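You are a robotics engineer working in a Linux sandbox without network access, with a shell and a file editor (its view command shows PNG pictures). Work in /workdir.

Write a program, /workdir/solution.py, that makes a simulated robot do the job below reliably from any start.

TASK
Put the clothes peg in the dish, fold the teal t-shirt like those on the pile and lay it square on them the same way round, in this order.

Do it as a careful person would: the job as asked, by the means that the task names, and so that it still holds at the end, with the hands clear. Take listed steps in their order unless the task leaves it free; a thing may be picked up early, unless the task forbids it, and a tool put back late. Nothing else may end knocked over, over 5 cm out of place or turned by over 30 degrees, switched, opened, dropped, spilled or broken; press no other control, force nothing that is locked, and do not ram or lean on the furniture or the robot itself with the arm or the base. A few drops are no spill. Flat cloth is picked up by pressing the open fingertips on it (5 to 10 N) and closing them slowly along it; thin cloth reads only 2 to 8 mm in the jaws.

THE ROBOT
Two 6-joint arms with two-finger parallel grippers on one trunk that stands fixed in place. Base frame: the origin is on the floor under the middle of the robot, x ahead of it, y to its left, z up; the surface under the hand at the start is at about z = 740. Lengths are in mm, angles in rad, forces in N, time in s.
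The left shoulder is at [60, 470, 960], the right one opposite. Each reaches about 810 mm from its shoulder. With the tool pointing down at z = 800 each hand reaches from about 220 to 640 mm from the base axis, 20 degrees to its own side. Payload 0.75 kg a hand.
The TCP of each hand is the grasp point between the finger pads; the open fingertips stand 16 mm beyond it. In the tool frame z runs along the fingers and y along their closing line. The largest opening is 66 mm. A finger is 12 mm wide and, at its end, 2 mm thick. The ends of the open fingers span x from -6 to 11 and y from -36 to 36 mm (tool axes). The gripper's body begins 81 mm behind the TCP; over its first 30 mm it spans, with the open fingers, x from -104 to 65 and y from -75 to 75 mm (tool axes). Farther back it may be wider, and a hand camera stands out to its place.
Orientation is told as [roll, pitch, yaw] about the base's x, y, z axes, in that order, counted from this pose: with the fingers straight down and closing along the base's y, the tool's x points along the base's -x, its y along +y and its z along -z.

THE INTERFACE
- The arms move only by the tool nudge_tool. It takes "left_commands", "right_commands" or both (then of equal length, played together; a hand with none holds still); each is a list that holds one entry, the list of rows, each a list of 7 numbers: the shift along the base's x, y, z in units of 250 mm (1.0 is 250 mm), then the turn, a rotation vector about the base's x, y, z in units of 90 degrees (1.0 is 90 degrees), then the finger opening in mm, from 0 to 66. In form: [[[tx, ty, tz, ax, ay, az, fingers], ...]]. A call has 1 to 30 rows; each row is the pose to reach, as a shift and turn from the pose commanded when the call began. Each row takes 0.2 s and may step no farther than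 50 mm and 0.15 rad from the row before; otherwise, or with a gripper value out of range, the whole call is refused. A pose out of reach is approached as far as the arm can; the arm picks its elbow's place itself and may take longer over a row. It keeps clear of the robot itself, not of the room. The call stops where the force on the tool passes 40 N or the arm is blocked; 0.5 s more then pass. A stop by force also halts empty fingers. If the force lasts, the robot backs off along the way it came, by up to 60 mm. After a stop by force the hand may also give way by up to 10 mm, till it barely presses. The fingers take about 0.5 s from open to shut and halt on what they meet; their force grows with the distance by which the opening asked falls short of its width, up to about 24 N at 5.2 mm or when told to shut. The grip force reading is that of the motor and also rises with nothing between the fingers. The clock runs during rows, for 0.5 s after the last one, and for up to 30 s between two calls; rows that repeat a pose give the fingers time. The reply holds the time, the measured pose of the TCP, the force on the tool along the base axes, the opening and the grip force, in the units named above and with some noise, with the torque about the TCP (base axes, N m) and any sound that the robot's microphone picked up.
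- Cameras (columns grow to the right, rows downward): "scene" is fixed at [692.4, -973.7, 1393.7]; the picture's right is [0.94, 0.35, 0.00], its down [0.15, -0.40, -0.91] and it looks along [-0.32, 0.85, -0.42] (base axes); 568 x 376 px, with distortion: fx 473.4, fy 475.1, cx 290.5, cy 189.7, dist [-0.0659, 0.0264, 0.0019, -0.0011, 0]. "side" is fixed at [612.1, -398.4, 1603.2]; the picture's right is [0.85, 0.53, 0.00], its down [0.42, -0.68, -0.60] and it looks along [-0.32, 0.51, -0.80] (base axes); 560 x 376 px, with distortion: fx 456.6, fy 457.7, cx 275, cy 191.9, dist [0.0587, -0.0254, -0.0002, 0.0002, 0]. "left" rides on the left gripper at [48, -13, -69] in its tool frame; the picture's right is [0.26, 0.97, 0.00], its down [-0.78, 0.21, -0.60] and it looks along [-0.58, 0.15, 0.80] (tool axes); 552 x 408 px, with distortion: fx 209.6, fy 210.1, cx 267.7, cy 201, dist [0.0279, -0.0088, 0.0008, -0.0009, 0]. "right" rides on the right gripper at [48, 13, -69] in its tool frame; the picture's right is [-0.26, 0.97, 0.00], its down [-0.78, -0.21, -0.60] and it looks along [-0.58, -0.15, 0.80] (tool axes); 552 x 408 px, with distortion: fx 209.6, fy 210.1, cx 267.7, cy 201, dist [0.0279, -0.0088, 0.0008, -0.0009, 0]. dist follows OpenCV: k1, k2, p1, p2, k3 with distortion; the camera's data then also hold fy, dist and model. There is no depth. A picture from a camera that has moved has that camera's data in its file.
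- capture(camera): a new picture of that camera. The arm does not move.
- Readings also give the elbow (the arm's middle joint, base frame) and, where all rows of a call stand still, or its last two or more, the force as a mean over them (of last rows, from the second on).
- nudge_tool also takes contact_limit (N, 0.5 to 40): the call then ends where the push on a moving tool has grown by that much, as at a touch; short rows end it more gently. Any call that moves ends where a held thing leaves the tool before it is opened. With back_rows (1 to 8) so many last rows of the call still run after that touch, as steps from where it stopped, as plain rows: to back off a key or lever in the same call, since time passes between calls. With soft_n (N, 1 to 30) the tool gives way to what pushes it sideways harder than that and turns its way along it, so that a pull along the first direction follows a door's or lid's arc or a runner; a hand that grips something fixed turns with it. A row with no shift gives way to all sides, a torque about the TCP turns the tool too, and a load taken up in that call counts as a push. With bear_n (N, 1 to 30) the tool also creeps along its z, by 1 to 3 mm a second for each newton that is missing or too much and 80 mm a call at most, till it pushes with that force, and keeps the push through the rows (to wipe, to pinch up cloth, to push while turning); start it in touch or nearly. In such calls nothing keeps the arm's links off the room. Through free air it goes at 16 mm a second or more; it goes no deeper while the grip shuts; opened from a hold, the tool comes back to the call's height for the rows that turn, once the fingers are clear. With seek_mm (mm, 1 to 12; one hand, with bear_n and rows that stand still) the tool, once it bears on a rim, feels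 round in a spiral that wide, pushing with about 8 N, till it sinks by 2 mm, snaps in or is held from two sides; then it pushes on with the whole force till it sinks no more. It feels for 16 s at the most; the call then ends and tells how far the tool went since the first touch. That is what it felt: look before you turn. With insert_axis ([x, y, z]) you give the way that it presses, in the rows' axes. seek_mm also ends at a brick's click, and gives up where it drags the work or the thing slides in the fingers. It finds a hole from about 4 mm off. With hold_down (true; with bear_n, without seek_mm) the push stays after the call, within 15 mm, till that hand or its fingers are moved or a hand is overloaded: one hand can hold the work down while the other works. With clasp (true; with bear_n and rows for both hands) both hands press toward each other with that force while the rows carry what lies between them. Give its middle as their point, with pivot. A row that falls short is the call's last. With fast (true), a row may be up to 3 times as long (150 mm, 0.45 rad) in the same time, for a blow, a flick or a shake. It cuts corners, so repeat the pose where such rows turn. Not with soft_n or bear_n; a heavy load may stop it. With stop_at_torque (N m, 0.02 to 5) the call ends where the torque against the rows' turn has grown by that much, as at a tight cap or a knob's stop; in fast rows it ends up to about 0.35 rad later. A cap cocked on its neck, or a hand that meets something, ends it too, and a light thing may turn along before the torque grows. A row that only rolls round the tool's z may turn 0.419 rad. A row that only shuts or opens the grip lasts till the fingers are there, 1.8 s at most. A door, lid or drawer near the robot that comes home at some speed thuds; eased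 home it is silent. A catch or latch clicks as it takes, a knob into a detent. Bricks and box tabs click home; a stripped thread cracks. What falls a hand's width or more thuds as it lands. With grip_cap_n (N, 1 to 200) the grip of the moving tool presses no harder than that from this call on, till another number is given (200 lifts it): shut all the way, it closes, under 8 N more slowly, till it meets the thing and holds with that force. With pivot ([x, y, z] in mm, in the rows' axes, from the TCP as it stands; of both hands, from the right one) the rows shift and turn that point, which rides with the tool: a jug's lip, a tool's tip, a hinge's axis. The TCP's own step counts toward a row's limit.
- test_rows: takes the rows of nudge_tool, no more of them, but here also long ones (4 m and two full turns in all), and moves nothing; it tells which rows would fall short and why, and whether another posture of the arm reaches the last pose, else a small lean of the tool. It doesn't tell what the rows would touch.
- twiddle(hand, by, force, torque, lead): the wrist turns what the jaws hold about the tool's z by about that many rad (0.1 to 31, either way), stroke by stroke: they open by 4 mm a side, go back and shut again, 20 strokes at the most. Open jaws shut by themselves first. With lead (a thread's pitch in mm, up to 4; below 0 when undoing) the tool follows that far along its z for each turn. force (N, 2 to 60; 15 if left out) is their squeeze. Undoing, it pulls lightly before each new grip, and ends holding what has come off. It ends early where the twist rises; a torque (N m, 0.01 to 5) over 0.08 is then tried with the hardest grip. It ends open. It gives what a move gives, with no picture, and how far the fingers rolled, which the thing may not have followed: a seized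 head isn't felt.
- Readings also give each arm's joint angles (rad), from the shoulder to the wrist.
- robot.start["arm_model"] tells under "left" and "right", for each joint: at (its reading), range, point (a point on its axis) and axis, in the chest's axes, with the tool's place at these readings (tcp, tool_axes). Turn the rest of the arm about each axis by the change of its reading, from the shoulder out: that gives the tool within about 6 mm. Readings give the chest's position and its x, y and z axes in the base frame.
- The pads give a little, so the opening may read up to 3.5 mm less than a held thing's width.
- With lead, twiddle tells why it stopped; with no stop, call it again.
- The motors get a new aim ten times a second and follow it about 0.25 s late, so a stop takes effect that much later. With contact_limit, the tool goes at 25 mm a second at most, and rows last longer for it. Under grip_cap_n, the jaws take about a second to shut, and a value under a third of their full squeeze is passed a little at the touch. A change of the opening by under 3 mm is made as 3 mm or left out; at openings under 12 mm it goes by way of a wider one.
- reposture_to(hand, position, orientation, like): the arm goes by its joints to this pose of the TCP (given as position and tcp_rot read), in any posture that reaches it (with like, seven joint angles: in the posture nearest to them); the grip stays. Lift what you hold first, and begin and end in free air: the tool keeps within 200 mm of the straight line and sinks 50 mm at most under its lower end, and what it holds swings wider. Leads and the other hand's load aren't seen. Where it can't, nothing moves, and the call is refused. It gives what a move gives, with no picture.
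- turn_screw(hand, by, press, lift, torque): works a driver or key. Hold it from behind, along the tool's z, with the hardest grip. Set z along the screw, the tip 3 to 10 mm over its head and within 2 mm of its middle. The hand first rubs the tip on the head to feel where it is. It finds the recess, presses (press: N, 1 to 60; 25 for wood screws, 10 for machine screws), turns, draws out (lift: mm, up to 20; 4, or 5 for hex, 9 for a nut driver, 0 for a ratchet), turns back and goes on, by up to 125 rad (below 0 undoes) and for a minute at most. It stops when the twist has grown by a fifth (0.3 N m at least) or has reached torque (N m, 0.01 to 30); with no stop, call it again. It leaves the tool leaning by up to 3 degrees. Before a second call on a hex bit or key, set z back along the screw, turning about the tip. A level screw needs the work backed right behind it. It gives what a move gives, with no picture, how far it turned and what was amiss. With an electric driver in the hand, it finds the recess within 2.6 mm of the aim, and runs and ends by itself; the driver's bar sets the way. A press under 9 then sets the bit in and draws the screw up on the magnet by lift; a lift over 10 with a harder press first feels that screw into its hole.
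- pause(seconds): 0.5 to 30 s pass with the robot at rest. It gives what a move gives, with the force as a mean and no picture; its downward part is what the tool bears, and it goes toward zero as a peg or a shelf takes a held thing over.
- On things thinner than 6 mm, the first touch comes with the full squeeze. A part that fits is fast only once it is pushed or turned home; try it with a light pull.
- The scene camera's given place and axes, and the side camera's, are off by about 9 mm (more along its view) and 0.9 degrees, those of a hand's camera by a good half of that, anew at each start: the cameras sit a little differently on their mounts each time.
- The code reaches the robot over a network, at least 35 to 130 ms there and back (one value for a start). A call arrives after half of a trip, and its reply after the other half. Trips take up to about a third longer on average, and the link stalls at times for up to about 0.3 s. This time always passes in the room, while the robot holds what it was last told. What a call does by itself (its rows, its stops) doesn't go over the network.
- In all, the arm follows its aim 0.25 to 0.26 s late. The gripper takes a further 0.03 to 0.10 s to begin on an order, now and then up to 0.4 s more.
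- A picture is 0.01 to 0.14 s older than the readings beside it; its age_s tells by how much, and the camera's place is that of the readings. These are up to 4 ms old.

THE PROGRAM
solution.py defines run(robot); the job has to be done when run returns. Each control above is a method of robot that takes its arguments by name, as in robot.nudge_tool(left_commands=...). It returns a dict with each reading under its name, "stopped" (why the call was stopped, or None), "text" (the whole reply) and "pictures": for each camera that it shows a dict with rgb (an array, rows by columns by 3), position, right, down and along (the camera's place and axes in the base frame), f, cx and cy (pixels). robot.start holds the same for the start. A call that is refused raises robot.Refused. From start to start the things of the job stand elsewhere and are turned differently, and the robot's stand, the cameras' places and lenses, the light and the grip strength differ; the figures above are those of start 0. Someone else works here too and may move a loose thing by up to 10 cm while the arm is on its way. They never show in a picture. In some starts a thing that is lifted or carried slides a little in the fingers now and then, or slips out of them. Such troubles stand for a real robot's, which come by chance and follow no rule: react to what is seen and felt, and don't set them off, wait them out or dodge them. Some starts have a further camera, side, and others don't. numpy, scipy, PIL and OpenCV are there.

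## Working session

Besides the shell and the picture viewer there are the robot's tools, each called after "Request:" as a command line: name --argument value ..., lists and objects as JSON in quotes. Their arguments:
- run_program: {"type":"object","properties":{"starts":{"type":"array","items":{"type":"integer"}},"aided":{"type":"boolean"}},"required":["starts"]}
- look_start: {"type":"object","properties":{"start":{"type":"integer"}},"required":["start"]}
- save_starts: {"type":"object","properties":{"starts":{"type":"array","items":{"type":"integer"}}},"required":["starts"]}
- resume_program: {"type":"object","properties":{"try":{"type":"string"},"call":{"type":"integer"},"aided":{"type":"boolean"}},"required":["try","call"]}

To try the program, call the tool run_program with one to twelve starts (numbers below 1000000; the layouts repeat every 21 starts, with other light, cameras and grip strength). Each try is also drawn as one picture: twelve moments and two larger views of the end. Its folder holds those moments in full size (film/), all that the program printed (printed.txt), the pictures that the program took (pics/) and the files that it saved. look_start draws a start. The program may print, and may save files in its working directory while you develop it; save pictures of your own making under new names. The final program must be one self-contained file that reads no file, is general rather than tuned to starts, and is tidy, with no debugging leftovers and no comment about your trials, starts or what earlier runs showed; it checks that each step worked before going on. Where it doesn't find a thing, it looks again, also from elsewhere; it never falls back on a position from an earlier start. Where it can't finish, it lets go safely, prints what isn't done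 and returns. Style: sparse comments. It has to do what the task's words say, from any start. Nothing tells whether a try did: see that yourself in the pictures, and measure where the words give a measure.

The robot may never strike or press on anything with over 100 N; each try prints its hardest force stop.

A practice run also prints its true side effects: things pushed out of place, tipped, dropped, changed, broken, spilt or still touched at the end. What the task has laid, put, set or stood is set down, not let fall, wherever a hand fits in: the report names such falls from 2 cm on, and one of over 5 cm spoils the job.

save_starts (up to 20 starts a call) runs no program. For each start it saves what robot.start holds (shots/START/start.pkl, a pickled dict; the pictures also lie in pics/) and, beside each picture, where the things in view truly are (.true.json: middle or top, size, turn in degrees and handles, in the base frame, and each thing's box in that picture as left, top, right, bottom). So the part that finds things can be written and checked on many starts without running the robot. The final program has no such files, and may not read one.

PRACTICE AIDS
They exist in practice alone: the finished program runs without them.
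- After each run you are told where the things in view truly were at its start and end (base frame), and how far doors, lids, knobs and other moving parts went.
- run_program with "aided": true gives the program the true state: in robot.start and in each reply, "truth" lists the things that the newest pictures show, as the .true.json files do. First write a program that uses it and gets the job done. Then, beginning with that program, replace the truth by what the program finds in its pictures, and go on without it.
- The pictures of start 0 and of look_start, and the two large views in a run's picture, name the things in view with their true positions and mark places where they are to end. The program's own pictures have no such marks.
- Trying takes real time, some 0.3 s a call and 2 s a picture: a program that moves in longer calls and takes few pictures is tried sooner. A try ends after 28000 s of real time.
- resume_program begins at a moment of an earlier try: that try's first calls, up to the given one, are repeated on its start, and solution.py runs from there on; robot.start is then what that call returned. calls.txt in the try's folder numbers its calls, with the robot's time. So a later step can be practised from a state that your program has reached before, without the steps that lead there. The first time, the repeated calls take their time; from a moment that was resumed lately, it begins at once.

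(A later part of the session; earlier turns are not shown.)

View /workdir/v/m.png

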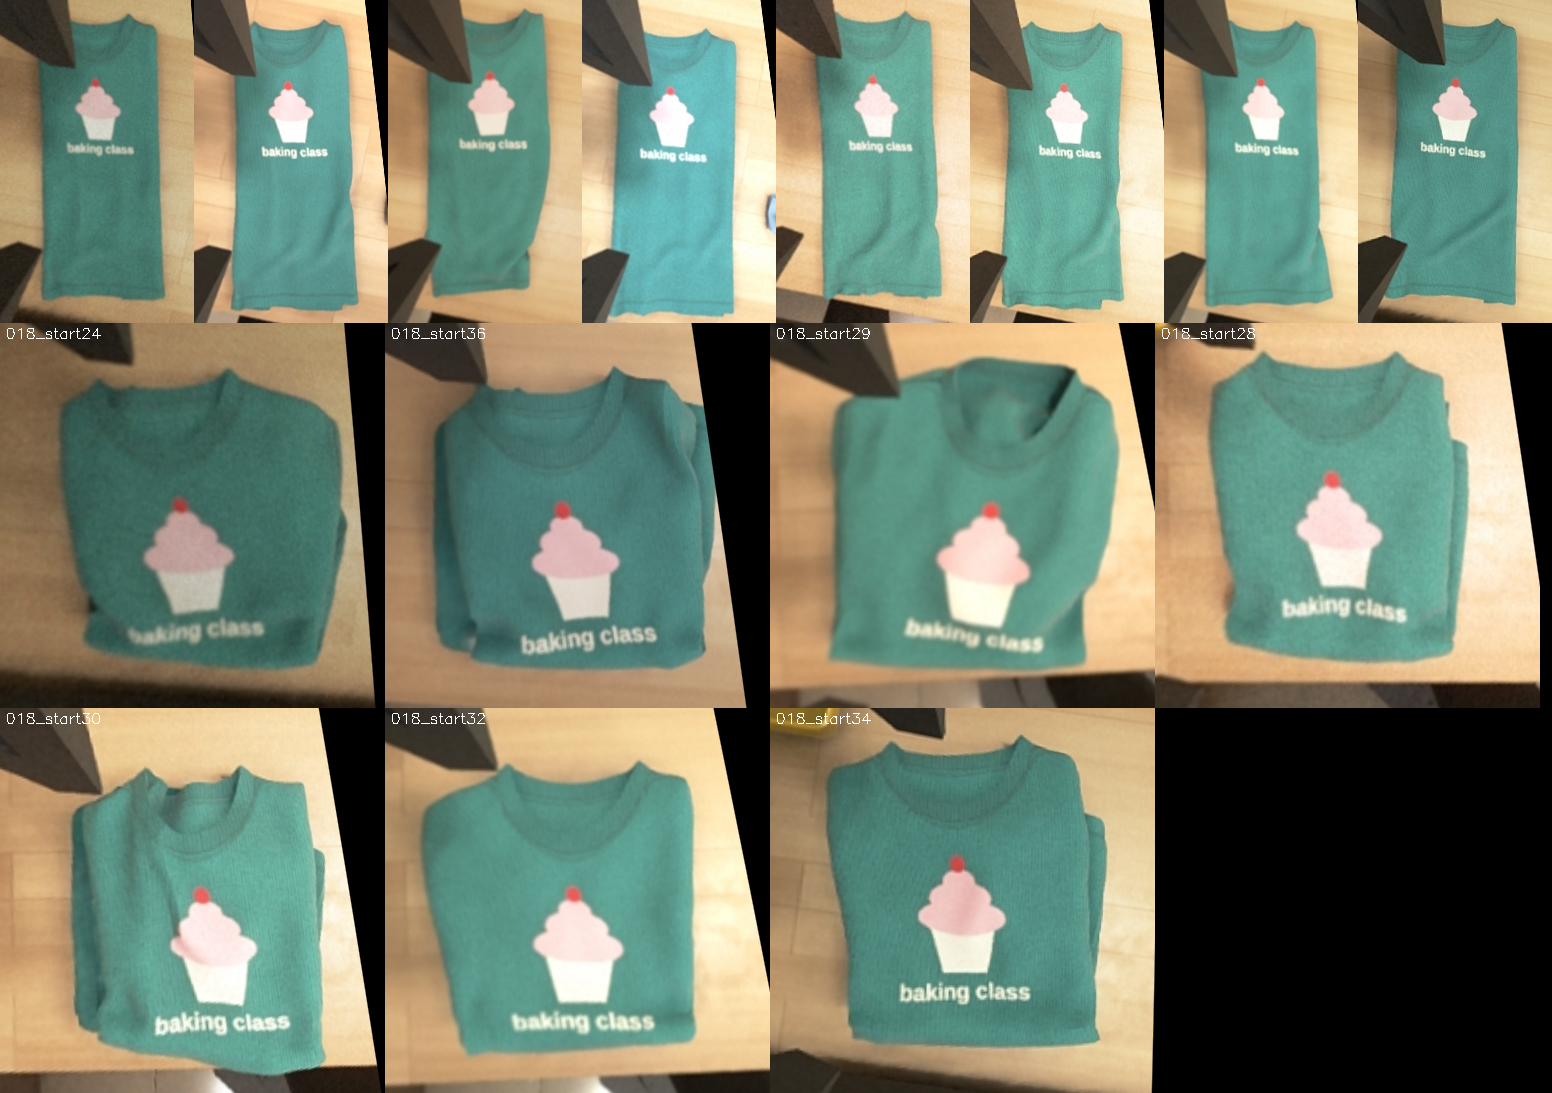

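```bash
cd /workdir && ls && cat c_job.py
```

```text
__pycache__
base.py
build.py
c_arm.py
c_geo.py
c_job.py
c_job_v16.bak
c_vis.py
c_vis2.py
crop.py
dev.py
exp7.py
geo.py
gt.py
lib.py
look1.py
map.npy
mk.py
mont.py
per.py
pics
rp.py
runs
shots
solution.py
st1.py
st2.py
st3.py
st4.py
start0
sum.sh
t1.py
t2.py
t3.py
t4.py
tv.py
v
vis.py
x1.py


# --------------------------------------------------------------------- job

PINCH = 48.0
SHOULDER_AT = vec(612, 178, 0.3)
STRIP_AT = vec(438, 28, 0.2)
FOLD = 211.0
PUFF = 14.0
NEAREST = 320.0
YAWS = np.arange(-0.5, 0.51, 0.1)


def fixed_pictures(robot):
    pics = []
    for camera in ("scene", "side"):
        if camera == "scene" or "side" in robot.start["pictures"]:
            pics.append(Picture(robot.capture(camera=camera)["pictures"][camera]))
            dev.N[0] += 1  # dev
    return pics


def across(hand, pose, lean):
    """Tool axes for a hand that reaches in from its own side of a thing."""
    return tool(pose[2] - SIDE[hand] * PI / 2, lean)


class Job:
    def __init__(self, robot):
        self.robot, self.arms = robot, Arms(robot)
        self.home = None

    def survey(self):
        arms = self.arms
        pics = [arms.picture(p, name) if name in HANDS else Picture(p)
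                for name, p in self.robot.start["pictures"].items()]
        self.peg = find_peg(next(p for p in pics if p.hand == "right"), vec(380, -150), 260)
        for spot in (vec(380, 420), vec(450, 120), vec(560, 420), None):
            self.shirt = search(pics, "teal", SHIRT, 2, YAWS)
            self.pile = None if self.shirt is None else search(pics, "teal", PILE, 25, YAWS, [(self.shirt, SHIRT)])
            self.dish = search(pics, "dish", DISH, 20, np.arange(0, PI, 0.2))
            dev.note("survey", self.shirt, self.pile, self.dish, self.peg)  # dev
            if self.pile is not None and self.dish is not None:
                return
            if spot is not None:
                arms.park("right")
                pics.append(arms.overview("left", at(spot, 0), 0, 0, 380))
        raise Trouble("the shirt, the pile or the dish is not to be seen")

    # ---- the peg

    def locate_peg(self, near):
        """Looks near a point first, then all over the table."""
        spots = [vec(330, -170), vec(480, -220), vec(340, 100), vec(560, 80), vec(360, 330), vec(560, 400)]
        for spot in ([] if near is None else [near]) + spots:
            hand = "left" if spot[1] > -40 else "right"
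            self.arms.park(other(hand))
            pic = self.arms.overview(hand, at(spot, 0), 0, 0, 350)
            peg = find_peg(pic, spot, 260)
            if peg is not None:
                return peg

    def sight_peg(self, hand, peg):
        """A close look at the peg from over where it should be."""
        arms, R = self.arms, self.peg_grip(hand, peg)
        arms.park(other(hand))
        arms.rise(hand, 90)
        for back, height in ((20, 95), (70, 115), (-25, 125)):
            arms.go(hand, (at(peg, height) - back * heading(yaw_of(R)), R, OPEN))
            pic = arms.look(hand)
            seen = find_peg(pic, peg, 130)
            dev.note("peg", hand, peg, seen, pic.score)  # dev
            if seen is not None:
                return seen

    def peg_grip(self, hand, peg):
        ahead = 0.0 if hand == "right" else bearing(hand, at(peg, 0))
        return level_grip(hand, peg, ahead + wrap(peg[2] - ahead, PI))

    def peg_hand(self, peg):
        def awkwardness(hand):
            try:
                return abs(heading(peg[2]) @ self.peg_grip(hand, peg)[:, 1])
            except Trouble:
                return 2

        return "left" if awkwardness("left") <= max(0.2, awkwardness("right")) else "right"

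    def pick_peg(self, hand, peg):
        """Gives the height at which the fingertips met the table under it, or None."""
        arms, R = self.arms, self.peg_grip(hand, peg)
        arms.go(hand, (at(peg, 55), R, 40), (at(peg, 22), R, 40), step=25)
        arms.press({hand: 0}, 5)
        floor = arms.tip(hand)[2] - TABLE
        arms.shift({hand: (0, 0, 5)})
        arms.go(hand, *[(None, None, g) for g in (28, 20, 12, 4, 4)])
        if arms.go(hand, (at(arms.aim(hand), 45), None, 4), step=25) and arms.gap(hand) > 8:
            return floor
        arms.shift({hand: (0, 0, 0)}, 40)

    def set_peg(self, hand, height):
        arms = self.arms
        arms.press({hand: height}, 5)
        arms.go(hand, (None, None, 20), (None, None, 27), (None, None, 27))
        # The arm draws back a little as it starts to rise.
        out = arms.aim(hand) + 6 * heading(bearing(hand, arms.aim(hand)))
        arms.go(hand, (at(out, 22), None, None), (at(out, 90), None, None), step=30)

    def relay_peg(self, floor):
        """The right hand cannot reach the dish, so it sets the peg down for the left one."""
        spot = place(self.shirt, 70, -232)
        spot[0] = max(spot[0], 285)
        yaw, now = bearing("left", spot), yaw_of(self.arms.axes("right"))
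        if self.arms.go("right", (at(spot, 35), tool(now + wrap(yaw - now, PI)), None), step=30):
            self.set_peg("right", floor)
        return vec(*self.arms.tip("right")[:2], yaw)

    def see_dish(self):
        """Finds the dish from beside it, where the held peg does not hide it."""
        for height in (150, 150, 260, 150, 260, 150):
            dish = vec(*self.dish[:2], wrap(self.dish[2] + PI / 2, PI) - PI / 2)
            if not self.arms.go("left", (place(dish, 0, 85, height), tool(dish[2]), None), step=35):
                return None
            pics = [self.arms.look("left")]
            rough = search(pics, "dish", DISH, 20, np.arange(-PI, 0, 0.1))
            seen = None if rough is None else fit(pics[0], "dish", DISH, [5, 30], rough, 15)
            dev.note("dish", dish, rough, seen)  # dev
            if rough is None:
                rough = search(pics + fixed_pictures(self.robot), "dish", DISH, 20, np.arange(-PI, 0, 0.1))
            self.dish = next(d for d in (seen, rough, dish) if d is not None)
            if seen is not None and height < 200 and np.linalg.norm(seen[:2] - dish[:2]) < 35:
                return seen
        raise Trouble("the dish is not to be seen")

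    def deliver_peg(self, floor):
        arms, R = self.arms, self.arms.axes("left")
        way = unit(at(self.dish, 0) - at(arms.tip("left"), 0))
        if arms.go("left", (at(self.dish, 55) - 170 * way, None, None), step=35) and self.see_dish() is not None:
            R = turn(0, 0, self.dish[2] - yaw_of(R)) @ R
            if arms.go("left", (at(self.dish, 100), R, None), (at(self.dish, 42), R, None), step=25):
                self.set_peg("left", floor + 5)
        return vec(*arms.tip("left")[:2], yaw_of(arms.axes("left")))

    def put_peg_in_dish(self):
        peg = self.locate_peg(None) if self.peg is None else self.peg
        for _ in range(14):
            if peg is None:
                raise Trouble("the peg is nowhere to be seen")
            hand = self.peg_hand(peg)
            seen = self.sight_peg(hand, peg)
            if seen is None:
                seen = self.locate_peg(peg)
                # Glare in the dish can hide a peg that was let go there and lies nowhere else.
                if seen is None and self.in_dish(peg):
                    return
                peg = seen
                continue
            if self.in_dish(seen):
                return
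            stayed = np.linalg.norm(seen[:2] - peg[:2]) < 35 and abs(wrap(seen[2] - peg[2], PI)) < 0.4
            peg = seen
            floor = self.pick_peg(hand, peg) if stayed else None
            if floor is not None:
                peg = self.deliver_peg(floor) if hand == "left" else self.relay_peg(floor)
        raise Trouble("the peg would not go into the dish")

    def in_dish(self, peg):
        return (np.abs(local(self.dish, peg)) < (40, 24)).all()

    # ---- the shirt

    def see(self, name, outline, heights, guess, beside, *view):
        """Looks down on the shirt or the pile, again if it isn't where it was; gives the picture and its pose."""
        self.arms.park("right")
        for attempt in range(4):
            pic = self.arms.overview("left", place(guess, *outline.mean(0), heights[-1]) + (15 * attempt, 0, 0), *view)
            pics = [pic] + (fixed_pictures(self.robot) if attempt else [])
            rough = search(pics, "teal", outline, np.mean(heights), YAWS, [beside])
            seen = None if rough is None else fit(pic, "teal", outline, heights, rough)
            dev.note(name, guess, rough, seen)  # dev
            if seen is not None and np.linalg.norm(seen[:2] - guess[:2]) < 45:
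                return pic, seen
            guess = next(pose for pose in (seen, rough, guess) if pose is not None)
        raise Trouble(f"the {name} is not to be seen")

    def take_cloth(self, plans, height=3.0):
        """Each plan looks and gives (point, axes), or None; hands whose pinch fails try again."""
        arms, held = self.arms, {}
        for attempt in range(4):
            grips = {h: plan(attempt) for h, plan in plans.items() if h not in held}
            if None in grips.values():
                if not held and attempt == 0:
                    return None
                continue
            touched = arms.pinch(grips, height)
            held.update({h: p for h, p in touched.items() if arms.gap(h) > 2.2})
            missed = [h for h in grips if h not in held]
            dev.note("pinched", held, missed, [arms.gap(h) for h in HANDS])  # dev
            if not missed:
                return held
            arms.move({h: [(at(p, height + 8), None, None)] for h, p in touched.items()})
            arms.let_go(missed)
        raise Trouble("the cloth could not be pinched up")

    def shirt_plan(self, hand, u, v):
        def plan(attempt):
            p = place(self.shirt, u, v)
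            R = level_grip(hand, p, self.shirt[2])
            for height in (105, 150):
                self.arms.rise(hand, 80)
                self.arms.go(hand, (at(p, height) - 15 * heading(self.shirt[2]), R, OPEN))
                seen = fit(self.arms.look(hand), "teal", SHIRT, [3], self.shirt, 25, (p, 90 + height))
                dev.note("shirt at", hand, p, seen if seen is None else (place(seen, u, v), seen[2]))  # dev
                if seen is not None:
                    return place(seen, u, v), level_grip(hand, place(seen, u, v), self.shirt[2])
            return (p, R) if attempt else None
        return plan

    def take_shirt(self):
        """Slides the shirt to where both hands reach its left side and holds it by shoulder and hem."""
        arms = self.arms
        for _ in range(3):
            pic, self.shirt = self.see("shirt", SHIRT, [3], self.shirt, (self.pile, PILE), PI / 2, -0.25, 380)
            self.emblem = Emblem(pic, self.shirt, (170, 370), 4)
            held = self.take_cloth({"left": self.shirt_plan("left", 400, 92), "right": self.shirt_plan("right", 60, -120)})
            if held:
                break
        else:
            raise Trouble("the shirt's edges are not to be seen")
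        swing = SHOULDER_AT[2] - self.shirt[2]
        slide = at(SHOULDER_AT, 0) - held["left"]
        arms.move({h: [(at(held["left"] + f * slide + turn(0, 0, f * swing) @ (held[h] - held["left"]) * 0.98, 14),
                        turn(0, 0, f * swing) @ arms.axes(h), None) for f in (0, 0.5, 1)] for h in HANDS}, 30)
        arms.let_go(["right"])
        self.shirt = vec(*place(SHOULDER_AT, -400, -92)[:2], SHOULDER_AT[2])
        plans = {"right": self.shirt_plan("right", 32, 92)}
        if not arms.holds("left"):
            arms.let_go(["left"])
            plans["left"] = self.shirt_plan("left", 400, 92)
        if not self.take_cloth(plans):
            raise Trouble("the shirt's hem is not to be seen")

    def carried(self, moved):
        if not moved or not all(map(self.arms.holds, HANDS)):
            raise Trouble("the shirt slipped from the fingers or the arms were stopped")

    def lay_strip(self):
        """Hangs the shirt from its left fold line and lays it to and fro, so that both sides end underneath."""
        arms = self.arms
        span = np.clip(np.linalg.norm((arms.tip("left") - arms.tip("right"))[:2]), 355, 380)
        dev.note("span", span)  # dev

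        def lay(*points, step):
            self.carried(arms.move({h: [(place(STRIP_AT, SIDE[h] * span / 2, v, z + 0.05 * min(z, 170) * (h == "left")),
                                         tool(STRIP_AT[2]), None) for v, z in points] for h in HANDS}, step))

        lay((70, 80), (70, 250), (72, 365), step=35)
        lay((72, 333), (-100, 182), step=25)
        lay((-65, 172), (15, 72), (78, 14), step=25)
        arms.let_go(HANDS)

    def see_strip(self):
        """Finds the strip by its print; tells whether it is as wide as the pile all along."""
        arms = self.arms
        arms.park("right")
        guess = vec(*place(STRIP_AT, -216, 0)[:2], STRIP_AT[2])
        for shift in (0, -50, 50):
            pic = arms.overview("left", place(STRIP_AT, 0, shift), PI / 2, -0.25, 410, 0.26)
            self.strip = self.emblem.locate(pic, guess, at(STRIP_AT, 0), PUFF, 30)
            dev.note("strip", guess, self.strip, pic.score)  # dev
            if self.strip is not None:
                break
        else:
            raise Trouble("the shirt's print is not to be seen")
        edges = np.array([[edge_of(pic, self.strip, u, side) for u in (40, 130, 216, 300, 380)] for side in (1, -1)], float)
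        dev.note("edges", edges)  # dev
        dev.snap(self.robot, "strip")  # dev
        widths = edges.sum(0)
        return not ((widths < 158) | (widths > 212)).any()

    def fold_sides(self):
        self.take_shirt()
        self.lay_strip()
        if not self.see_strip():
            dev.note("STRIP NOT OK")  # dev

    # ---- the pile

    def see_pile(self, height=PILE_HEIGHT):
        pic, self.pile = self.see("pile", PILE, [8, height - 8], self.pile, (self.strip, STRIP), 1.45, -0.25, 390, 0.27)
        return pic

    def push_pile(self, goal, height):
        """Slides the pile sideways with both open fingers low against its side; gives where it lay."""
        arms, start = self.arms, self.pile
        side = np.sign(start[1] - goal[1])

        def facing(yaw, lean):
            return tool(yaw - side * PI / 2, lean)

        # On the left, the hand first leans in to keep clear of the wall.
        arms.rise("left", 150)
        arms.go("left", (place(start, 0, side * 30, 190), facing(start[2], -0.2 * side), OPEN),
                (place(start, 0, side * 95, 150), None, None), (place(start, 0, side * 112, 100), None, None))
        pic = arms.look("left")
        seen = self.pile_emblem.locate(pic, start, at(start, 0), height, 25)
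        start = start if seen is None else vec(*seen[:2], start[2])
        edge = edge_of(pic, start, 0, side, 6)
        dev.note("edge", self.pile, seen, pic.score, edge)  # dev
        if edge is not None:
            start = vec(*place(start, 0, side * np.clip(edge - 89, -30, 30))[:2], start[2])
        behind = place(start, 0, side * 118)
        arms.go("left", (at(behind, 70), None, None), (at(behind, 16), None, None), step=25)
        arms.press({"left": 0}, 4)
        floor = np.clip(arms.tip("left")[2] - TABLE, -8, 6)

        # The pile moves straight away from the line of the two fingers.
        yaw = np.clip(side * (goal[0] - start[0]) / max(abs(goal[1] - start[1]), 150), -0.12, 0.12)
        way = place((*goal[:2], yaw), 0, side * 100) - behind
        count = int(np.linalg.norm(way) / 45) + 1
        arms.follow({"left": [(at(behind + f * way, floor + 1), facing(yaw, 0.15), None)
                              for f in np.arange(1, count + 1) / count]}, 16)
        back = at(arms.tip("left"), 0) + side * 30 * heading(yaw + PI / 2)
        arms.go("left", (at(back, 25), None, None), (at(back, 150), None, None))
        self.pile = vec(*goal[:2], yaw)
        dev.corners(self, "pushed")  # dev
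        return start

    def move_pile(self, goal, height):
        """Gives a picture of the pile at its goal, and where it lay before."""
        starts = []
        for _ in range(3):
            starts.append(self.push_pile(goal, height))
            pic = self.see_pile(height)
            if abs(self.pile[1] - goal[1]) < 32 and abs(self.pile[2]) < 0.3:
                return pic, starts[0]
        raise Trouble("the pile would not slide into place")

    def bring_pile(self):
        """The right hand cannot reach the pile, so the left one slides it up to the strip."""
        pic = self.see_pile()
        self.home = self.pile
        self.pile_emblem = Emblem(pic, self.home, (-104, 60), PILE_HEIGHT)
        x = max(self.home[0], NEAREST + 12)
        y = next(y for y in range(150, 600, 2) if local(self.strip, (x + 100, y - 94))[1] > 116)
        pic, self.home = self.move_pile(vec(x, y), PILE_HEIGHT)
        self.bare = self.pile, extent(pic, self.pile, 30)
        dev.note("bare", self.bare)  # dev

    def sight_landing(self):
        """The pile's pose as the two hands see it from where they are to let go."""
        arms, seen = self.arms, []
        for hand in HANDS:
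            arms.rise(hand, 150)
            arms.go(hand, (place(self.pile, -70, SIDE[hand] * 90, PILE_HEIGHT + 80), across(hand, self.pile, 0.4), OPEN))
            pic = arms.look(hand)
            seen.append(self.pile_emblem.locate(pic, self.pile, place(self.pile, -90, SIDE[hand] * 70), PILE_HEIGHT, 25))
            dev.note("landing", hand, self.pile, seen[-1], pic.score)  # dev
            arms.go(hand, (place(self.strip, FOLD, SIDE[hand] * 180, 150), across(hand, self.strip, 0.4), OPEN))
        return np.mean([self.pile if pose is None else pose for pose in seen], 0)

    def fold_onto_pile(self):
        """Lifts the strip by its middle and draws both halves over the pile's far edge."""
        arms, views = self.arms, {}
        pile = self.sight_landing()

        def middle_plan(hand):
            def plan(attempt):
                side, R = SIDE[hand], across(hand, self.strip, 0.4)
                for v, height in ((95, 68), (115, 120)):
                    arms.go(hand, (place(self.strip, FOLD, side * v, height), R, OPEN))
                    pic = arms.look(hand)
                    seen = self.emblem.locate(pic, self.strip, place(self.strip, FOLD, side * 70), PUFF)
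                    views[hand] = self.strip if seen is None else seen
                    edge = edge_of(pic, views[hand], FOLD, side)
                    dev.note("middle", hand, place(views[hand], FOLD, 0), views[hand][2], pic.score, edge)  # dev
                    if edge is not None:
                        return place(views[hand], FOLD, side * (edge - 24 - 3 * attempt)), R
            return plan

        held = self.take_cloth({h: middle_plan(h) for h in HANDS}, 7)
        if not held:
            raise Trouble("the strip's edges are not to be seen")
        along = {h: local(views[h], held[h])[0] - FOLD for h in HANDS}
        half = np.linalg.norm(held["left"] - held["right"]) / 2
        dev.note("off", along, half)  # dev
        self.fold = held, along, half, pile  # dev
        dev.save(self, "pinched")  # dev

        # Hands that lean inward keep the tucked sides from springing open.
        def lean(h, ease=0.0):
            return 1.1 - 0.1 * SIDE[h] - 0.6 * ease

        def over(h, u, z, ease=0.0):
            return place(pile, u + along[h], SIDE[h] * half, z), across(h, pile, lean(h, ease)), None

        self.carried(arms.move({h: [(at(held[h], 90), None, None), (at(held[h], 180), across(h, self.strip, lean(h)), None),
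                                    (at(held[h], 260), None, None), (at((held[h] + over(h, 175, 0)[0]) / 2, 260), None, None),
                                    over(h, 175, 255)] for h in HANDS}, 40))
        way = [(160, 240), (145, 222), (110, 203), (65, 178), (20, 148), (-20, 118, 0.25), (-58, 90, 0.6), (-88, 66, 1), (-92, 60, 1)]
        self.carried(arms.follow({h: [over(h, *w) for w in way] for h in HANDS}))
        arms.let_go(HANDS)
        arms.move({h: [(place(pile, 0, SIDE[h] * 200, 200), None, OPEN)] for h in HANDS})
        self.strip = vec(-1000, 0, 0)
        arms.park("right")
        pose, bare = self.bare
        pic = arms.overview("left", at(pose, 30), 1.45, -0.25, 390, 0.27)
        guess = vec(*place(pose, -330, 0)[:2], pose[2])
        top = self.emblem.locate(pic, guess, at(pose, 0), 62, 25)
        dev.note("packet", pose, None if top is None else (local(pose, place(top, 330, 0)), top[2] - pose[2]), pic.score, extent(pic, pose, 45) - bare)  # dev
        dev.corners(self, "laid")  # dev
        self.pile = pile

    def return_pile(self):
        self.move_pile(vec(max(self.home[0], NEAREST), self.home[1]), 62)
        self.arms.park("left")


def run(robot):
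    job = Job(robot)
    try:
        job.survey()
        job.put_peg_in_dish()
        job.fold_sides()
        job.bring_pile()
        job.fold_onto_pile()
        job.return_pile()
        dev.corners(job, "end")  # dev
    except Exception as trouble:
        import traceback; dev.note(traceback.format_exc())  # dev
        print("Not done:", trouble)
```

```bash
cd /workdir && cat c_arm.py && cat c_geo.py
```

```text
# -------------------------------------------------------------------- arms

class Trouble(Exception):
    pass


def tool(yaw, lean=0.0):
    """Tool axes with the fingers leaning toward the heading yaw and closing across it."""
    return turn(0, 0, yaw) @ turn(0, -lean, 0) @ DOWN


def yaw_of(R):
    return np.arctan2(-R[0, 1], R[1, 1])


def other(hand):
    return HANDS[hand == "left"]


def from_shoulder(hand, p):
    return np.asarray(p) - (60, 470 * SIDE[hand], 960)


def bearing(hand, p):
    d = from_shoulder(hand, p)
    return np.arctan2(d[1], d[0])


def lean_and_yaw(hand, p, R):
    """R as a tilt and a yaw; the yaw is counted so that the wrist never turns through its stop."""
    axis = np.cross((0, 0, -1), R[:, 2])
    tilt = axis / np.sinc(np.arccos(np.clip(-R[2, 2], -1, 1)) / PI)
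    yaw = rotvec(turn(-tilt) @ R @ DOWN)[2]
    return *tilt, bearing(hand, p) + wrap(yaw - bearing(hand, p))


def slack(hand, tip, R):
    """How far the wrist stays inside the arm's reach."""
    w = from_shoulder(hand, tip - R @ (TIP + (0, 0, 200)))
    r = np.hypot(w[0], w[1])
    low = 300 - np.hypot(r - 302.4, w[2] - 46.3) if w[2] < 90 and r > 302 else np.inf
    return min(600 - np.linalg.norm(w), low)


def within_reach(hand, tip, R):
    """R, leaned away from the shoulder as far as the reach asks."""
    if slack(hand, tip, R) >= 11:
        return R
    axis = unit(np.cross(R[:, 2], from_shoulder(hand, tip)))
    for angle in np.arange(0, 1.6, 0.005):
        if not slack(hand, tip, turn(axis * angle) @ R) < min(11, slack(hand, tip, turn(axis * (angle + 0.05)) @ R)):
            break
    return turn(axis * angle) @ R


def level_grip(hand, p, yaw, lean=0.0):
    """Tool axes near (yaw, lean) that reach p with both fingertips on the table."""
    options = [(d, a) for d in np.arange(-1.52, 1.53, 0.04) for a in np.arange(-0.66, 0.67, 0.02)]
    for d, a in sorted(options, key=lambda o: 2 * o[0] ** 2 + (o[1] - lean) ** 2):
        if slack(hand, at(p, -8), tool(yaw + d, a)) >= 16:
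            return tool(yaw + d, a)
    raise Trouble(f"the {hand} hand cannot reach [{p[0]:.0f}, {p[1]:.0f}]")


def rows_needed(start, end):
    (a, A, _), (b, B, _) = start, end
    return int(max(np.linalg.norm(rotvec(B @ A.T)) / 0.147, np.linalg.norm(b - B @ TIP - a + A @ TIP) / 49)) + 1


def between(start, end, f):
    (a, A, ga), (b, B, gb) = start, end
    return a + (b - a) * f, turn(rotvec(B @ A.T) * f) @ A, ga + (gb - ga) * f


class Arms:
    """Both arms, moved by their fingertips. A pose is (tip, axes, opening); None keeps a part as it is."""

    def __init__(self, robot):
        self.robot, self.last = robot, robot.start
        self.twist = {h: np.eye(3) for h in HANDS}
        self.mount = {h: None for h in HANDS}
        self.command = {h: self.reading(h) for h in HANDS}
        self.opening = {h: OPEN if self.gap(h) > 8 else 0.0 for h in HANDS}

    def reading(self, hand):
        R = Rotation.from_euler("xyz", self.last[hand + "_tcp_rot"]).as_matrix() @ DOWN
        return vec(*self.last[hand + "_position"]), R

    def tip(self, hand):
        tcp, R = self.reading(hand)
        return tcp + R @ self.twist[hand] @ TIP

    def aim(self, hand):
        return self.command[hand][0] + self.axes(hand) @ TIP

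    def axes(self, hand):
        return self.command[hand][1] @ self.twist[hand]

    def gap(self, hand):
        return self.last[hand + "_finger_gap"]

    def play(self, paths):
        """Runs rows of poses; False if the robot ended them early."""
        count = max(map(len, paths.values()))
        for first in range(0, count, 30):
            commands, ends = {}, {}
            for hand, path in paths.items():
                tcp0, R0 = self.command[hand]
                rows, ends[hand] = [], []
                for tip, R, opening in (path + path[-1:] * count)[first:min(first + 30, count)]:
                    tcp, R = tip - R @ TIP, R @ self.twist[hand].T
                    ends[hand].append((tcp, R))
                    rows.append(np.r_[(tcp - tcp0) / 250, rotvec(R @ R0.T) / (PI / 2), opening].tolist())
                commands[hand + "_commands"] = [rows]
            self.last = self.robot.nudge_tool(**commands)
            short = re.findall(r"(left|right) hand out of reach.*?row (\d+).*?short by ([\d.]+) mm", self.last["text"])
            last_row = min([int(row) for _, row, _ in short] + [len(rows)]) - 1
            for hand in paths:
                self.command[hand] = self.reading(hand) if self.last["stopped"] else ends[hand][last_row]
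                self.opening[hand] = commands[hand + "_commands"][0][last_row][-1]
            for hand, _, miss in short:
                (tcp, R), asked = self.reading(hand), self.command[hand][0]
                away = tcp + (0, 0, 8) - asked
                self.command[hand] = asked + away * min(1, float(miss) / np.linalg.norm(away)), R
            dev.log(self, paths)  # dev
            if short or self.last["stopped"]:
                return False
        return True

    def move(self, ways, step=45.0):
        """Straight lines through each hand's poses, in step with each other."""
        paths = {h: [(self.aim(h), self.axes(h), self.opening[h])] for h in ways}
        here = {h: paths[h][0] for h in ways}
        for poses in zip(*ways.values()):
            there = {h: [old if new is None else new for new, old in zip(pose, here[h])] for h, pose in zip(ways, poses)}
            ends = {h: [np.r_[p, g, lean_and_yaw(h, p, R)] for p, R, g in (here[h], there[h])] for h in ways}
            n = int(max(max(np.linalg.norm(b[:3] - a[:3]) / step, np.linalg.norm(b[4:] - a[4:]) / 0.14)
                        for a, b in ends.values())) + 1
            for f in np.arange(1, n + 1) / n:
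                row = {h: a + (b - a) * f for h, (a, b) in ends.items()}
                row = {h: (q[:3], within_reach(h, q[:3], turn(q[4:7]) @ tool(q[7])), q[3]) for h, q in row.items()}
                parts = max(rows_needed(paths[h][-1], row[h]) for h in ways)
                for h in ways:
                    paths[h] += [between(paths[h][-1], row[h], k / parts) for k in range(1, parts + 1)]
            here = there
        return self.play({h: paths[h][1:] for h in ways})

    def shift(self, shifts, opening=None):
        return self.move({h: [(self.aim(h) + d, None, opening)] for h, d in shifts.items()})

    def go(self, hand, *poses, step=45.0):
        return self.move({hand: list(poses)}, step)

    def follow(self, ways, step=25.0):
        """Like move, but halts at each pose to make up for how far the soft joints hang below their aim."""
        for poses in zip(*ways.values()):
            sag = {h: (0, 0, np.clip(self.aim(h)[2] - self.tip(h)[2], -4, 20)) for h in ways}
            if not self.move({h: [(p + sag[h], R, g)] for h, (p, R, g) in zip(ways, poses)}, step):
                return False
        return True

    def press(self, heights, force):
        """Lowers the fingertips onto surfaces at about these heights till they bear on them."""
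        drops = {h: self.tip(h)[2] - TABLE - height + 2 for h, height in heights.items()}
        for _ in range(4):
            self.move({h: [(self.aim(h) - (0, 0, d), None, None)] for h, d in drops.items()}, 15)
            push = {h: self.last[h + "_ft_force"][2] for h in drops}
            drops = {h: force + 3 - f for h, f in push.items() if f < force and self.aim(h)[2] > TABLE + heights[h] - 24}
            if not drops:
                break

    def picture(self, data, hand):
        pic = Picture(data, hand)
        if self.gap(hand) > 63:
            if self.mount[hand] is None:
                self.mount[hand] = mount_shift(pic)
            pic.mask_fingers(np.zeros(3) if self.mount[hand] is None else self.mount[hand])
        pic.correct(pic.tool @ self.twist[hand] @ pic.tool.T, np.zeros(3) if self.mount[hand] is None else self.mount[hand])
        w = grain_turn(pic)
        if w is not None:
            pic.correct(turn(w[0], 0, w[1]), np.zeros(3))
            if pic.tool[2, 2] < -0.7:
                self.twist[hand] = self.twist[hand] @ turn(0, 0, vec(w[0], 0, w[1]) @ pic.tool[:, 2])
        dev.note("look", hand, w if w is None else np.degrees(w), "twist", np.degrees(rotvec(self.twist[hand])[2]), self.mount[hand])  # dev
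        return pic

    def look(self, hand):
        reply = self.robot.capture(camera=hand)
        pic = self.picture(reply["pictures"][hand], hand)
        dev.seen(reply, pic)  # dev
        return pic

    def overview(self, hand, p, yaw, lean, distance, ahead=0.3):
        """A picture of p from above, with the fingers out of the way."""
        R = tool(yaw, lean)
        tip = p + R @ (TIP - camera_mount(hand)[0] - distance * unit(vec(-ahead, 0.05 * SIDE[hand], 1)))
        self.rise(hand, 170)
        self.go(hand, (tip, R, OPEN))
        return self.look(hand)

    def rise(self, hand, height):
        if self.aim(hand)[2] < TABLE + height - 20:
            self.go(hand, (at(self.aim(hand), height), None, None))

    def park(self, hand):
        if SIDE[hand] * self.aim(hand)[1] < 290 or self.aim(hand)[2] < TABLE + 170:
            self.rise(hand, 130)
            self.go(hand, (vec(330, 330 * SIDE[hand], TABLE + 240), tool(0), OPEN))

    def pinch(self, grips, height=3.0):
        """Pinches up cloth at (point, axes) for each hand; gives where the fingertips touched it."""
        self.move({h: [(at(p, height + 55), R, PINCH), (at(p, height + 15), R, PINCH)] for h, (p, R) in grips.items()}, 25)
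        self.press({h: height for h in grips}, 9)
        touched = {h: at(self.tip(h), 0) for h in grips}
        closing = [*np.arange(PINCH - 5, 2, -5), 0, 0, 0]
        if not self.play({h: [(self.aim(h) - (0, 0, 0.7 * (i % 2)), self.axes(h), g) for i, g in enumerate(closing)]
                          for h in grips}):
            self.shift({h: (0, 0, -5) for h in grips}, 0)
        self.move({h: [(at(self.aim(h), height + 42), None, 0)] for h in grips}, 25)
        return touched

    def holds(self, hand):
        return self.opening[hand] < 8 and self.gap(hand) > 1.5

    def let_go(self, hands, opening=30.0, lift=70.0):
        self.move({h: [(self.aim(h) + (0, 0, z), None, opening) for z in (1, 2, 3, lift)] for h in hands}, 25)
"""Peg into the dish, then fold the t-shirt and lay it on the pile."""
import re

import cv2
import numpy as np
from scipy.optimize import least_squares, minimize
from scipy.spatial.transform import Rotation

PI = np.pi
HANDS = ("left", "right")
SIDE = {"left": 1, "right": -1}
TABLE = 740.0
OPEN = 66.0
TIP = np.array([2.5, 0.0, 16.0])
DOWN = np.diag([-1.0, 1.0, -1.0])


def vec(*a):
    return np.array(a, float)


def unit(v):
    return v / np.linalg.norm(v)


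def heading(a):
    return vec(np.cos(a), np.sin(a), 0)


def turn(*v):
    return Rotation.from_rotvec(np.ravel(v)).as_matrix()


def rotvec(R):
    return Rotation.from_matrix(R).as_rotvec()


def wrap(a, period=2 * PI):
    return (a + period / 2) % period - period / 2


def at(p, height):
    return vec(p[0], p[1], TABLE + height)


def place(pose, u, v, height=0.0):
    """Base-frame point at (u, v) of a thing that lies at pose (x, y, yaw)."""
    return at(pose, height) + heading(pose[2]) * u + heading(pose[2] + PI / 2) * v


def local(pose, p):
    c, s = np.cos(pose[2]), np.sin(pose[2])
    return (np.asarray(p)[..., :2] - pose[:2]) @ np.array([[c, -s], [s, c]])


def mirrored(half):
    return np.array(half + [(u, -v) for u, v in half[::-1] if v], float)


# Outlines in mm: u runs toward the collar, v to the left.
SHIRT = mirrored([(0, 166), (261, 166), (249, 206), (338, 260), (408, 142), (448, 54), (438, 30), (434, 0)])
STRIP = mirrored([(0, 92), (440, 92)])
PILE = mirrored([(-110, 72), (-100, 89), (89, 90), (108, 53), (98, 30), (94, 0)])
DISH = mirrored([(-75, 35), (75, 35)])
PILE_HEIGHT = 38.0
```

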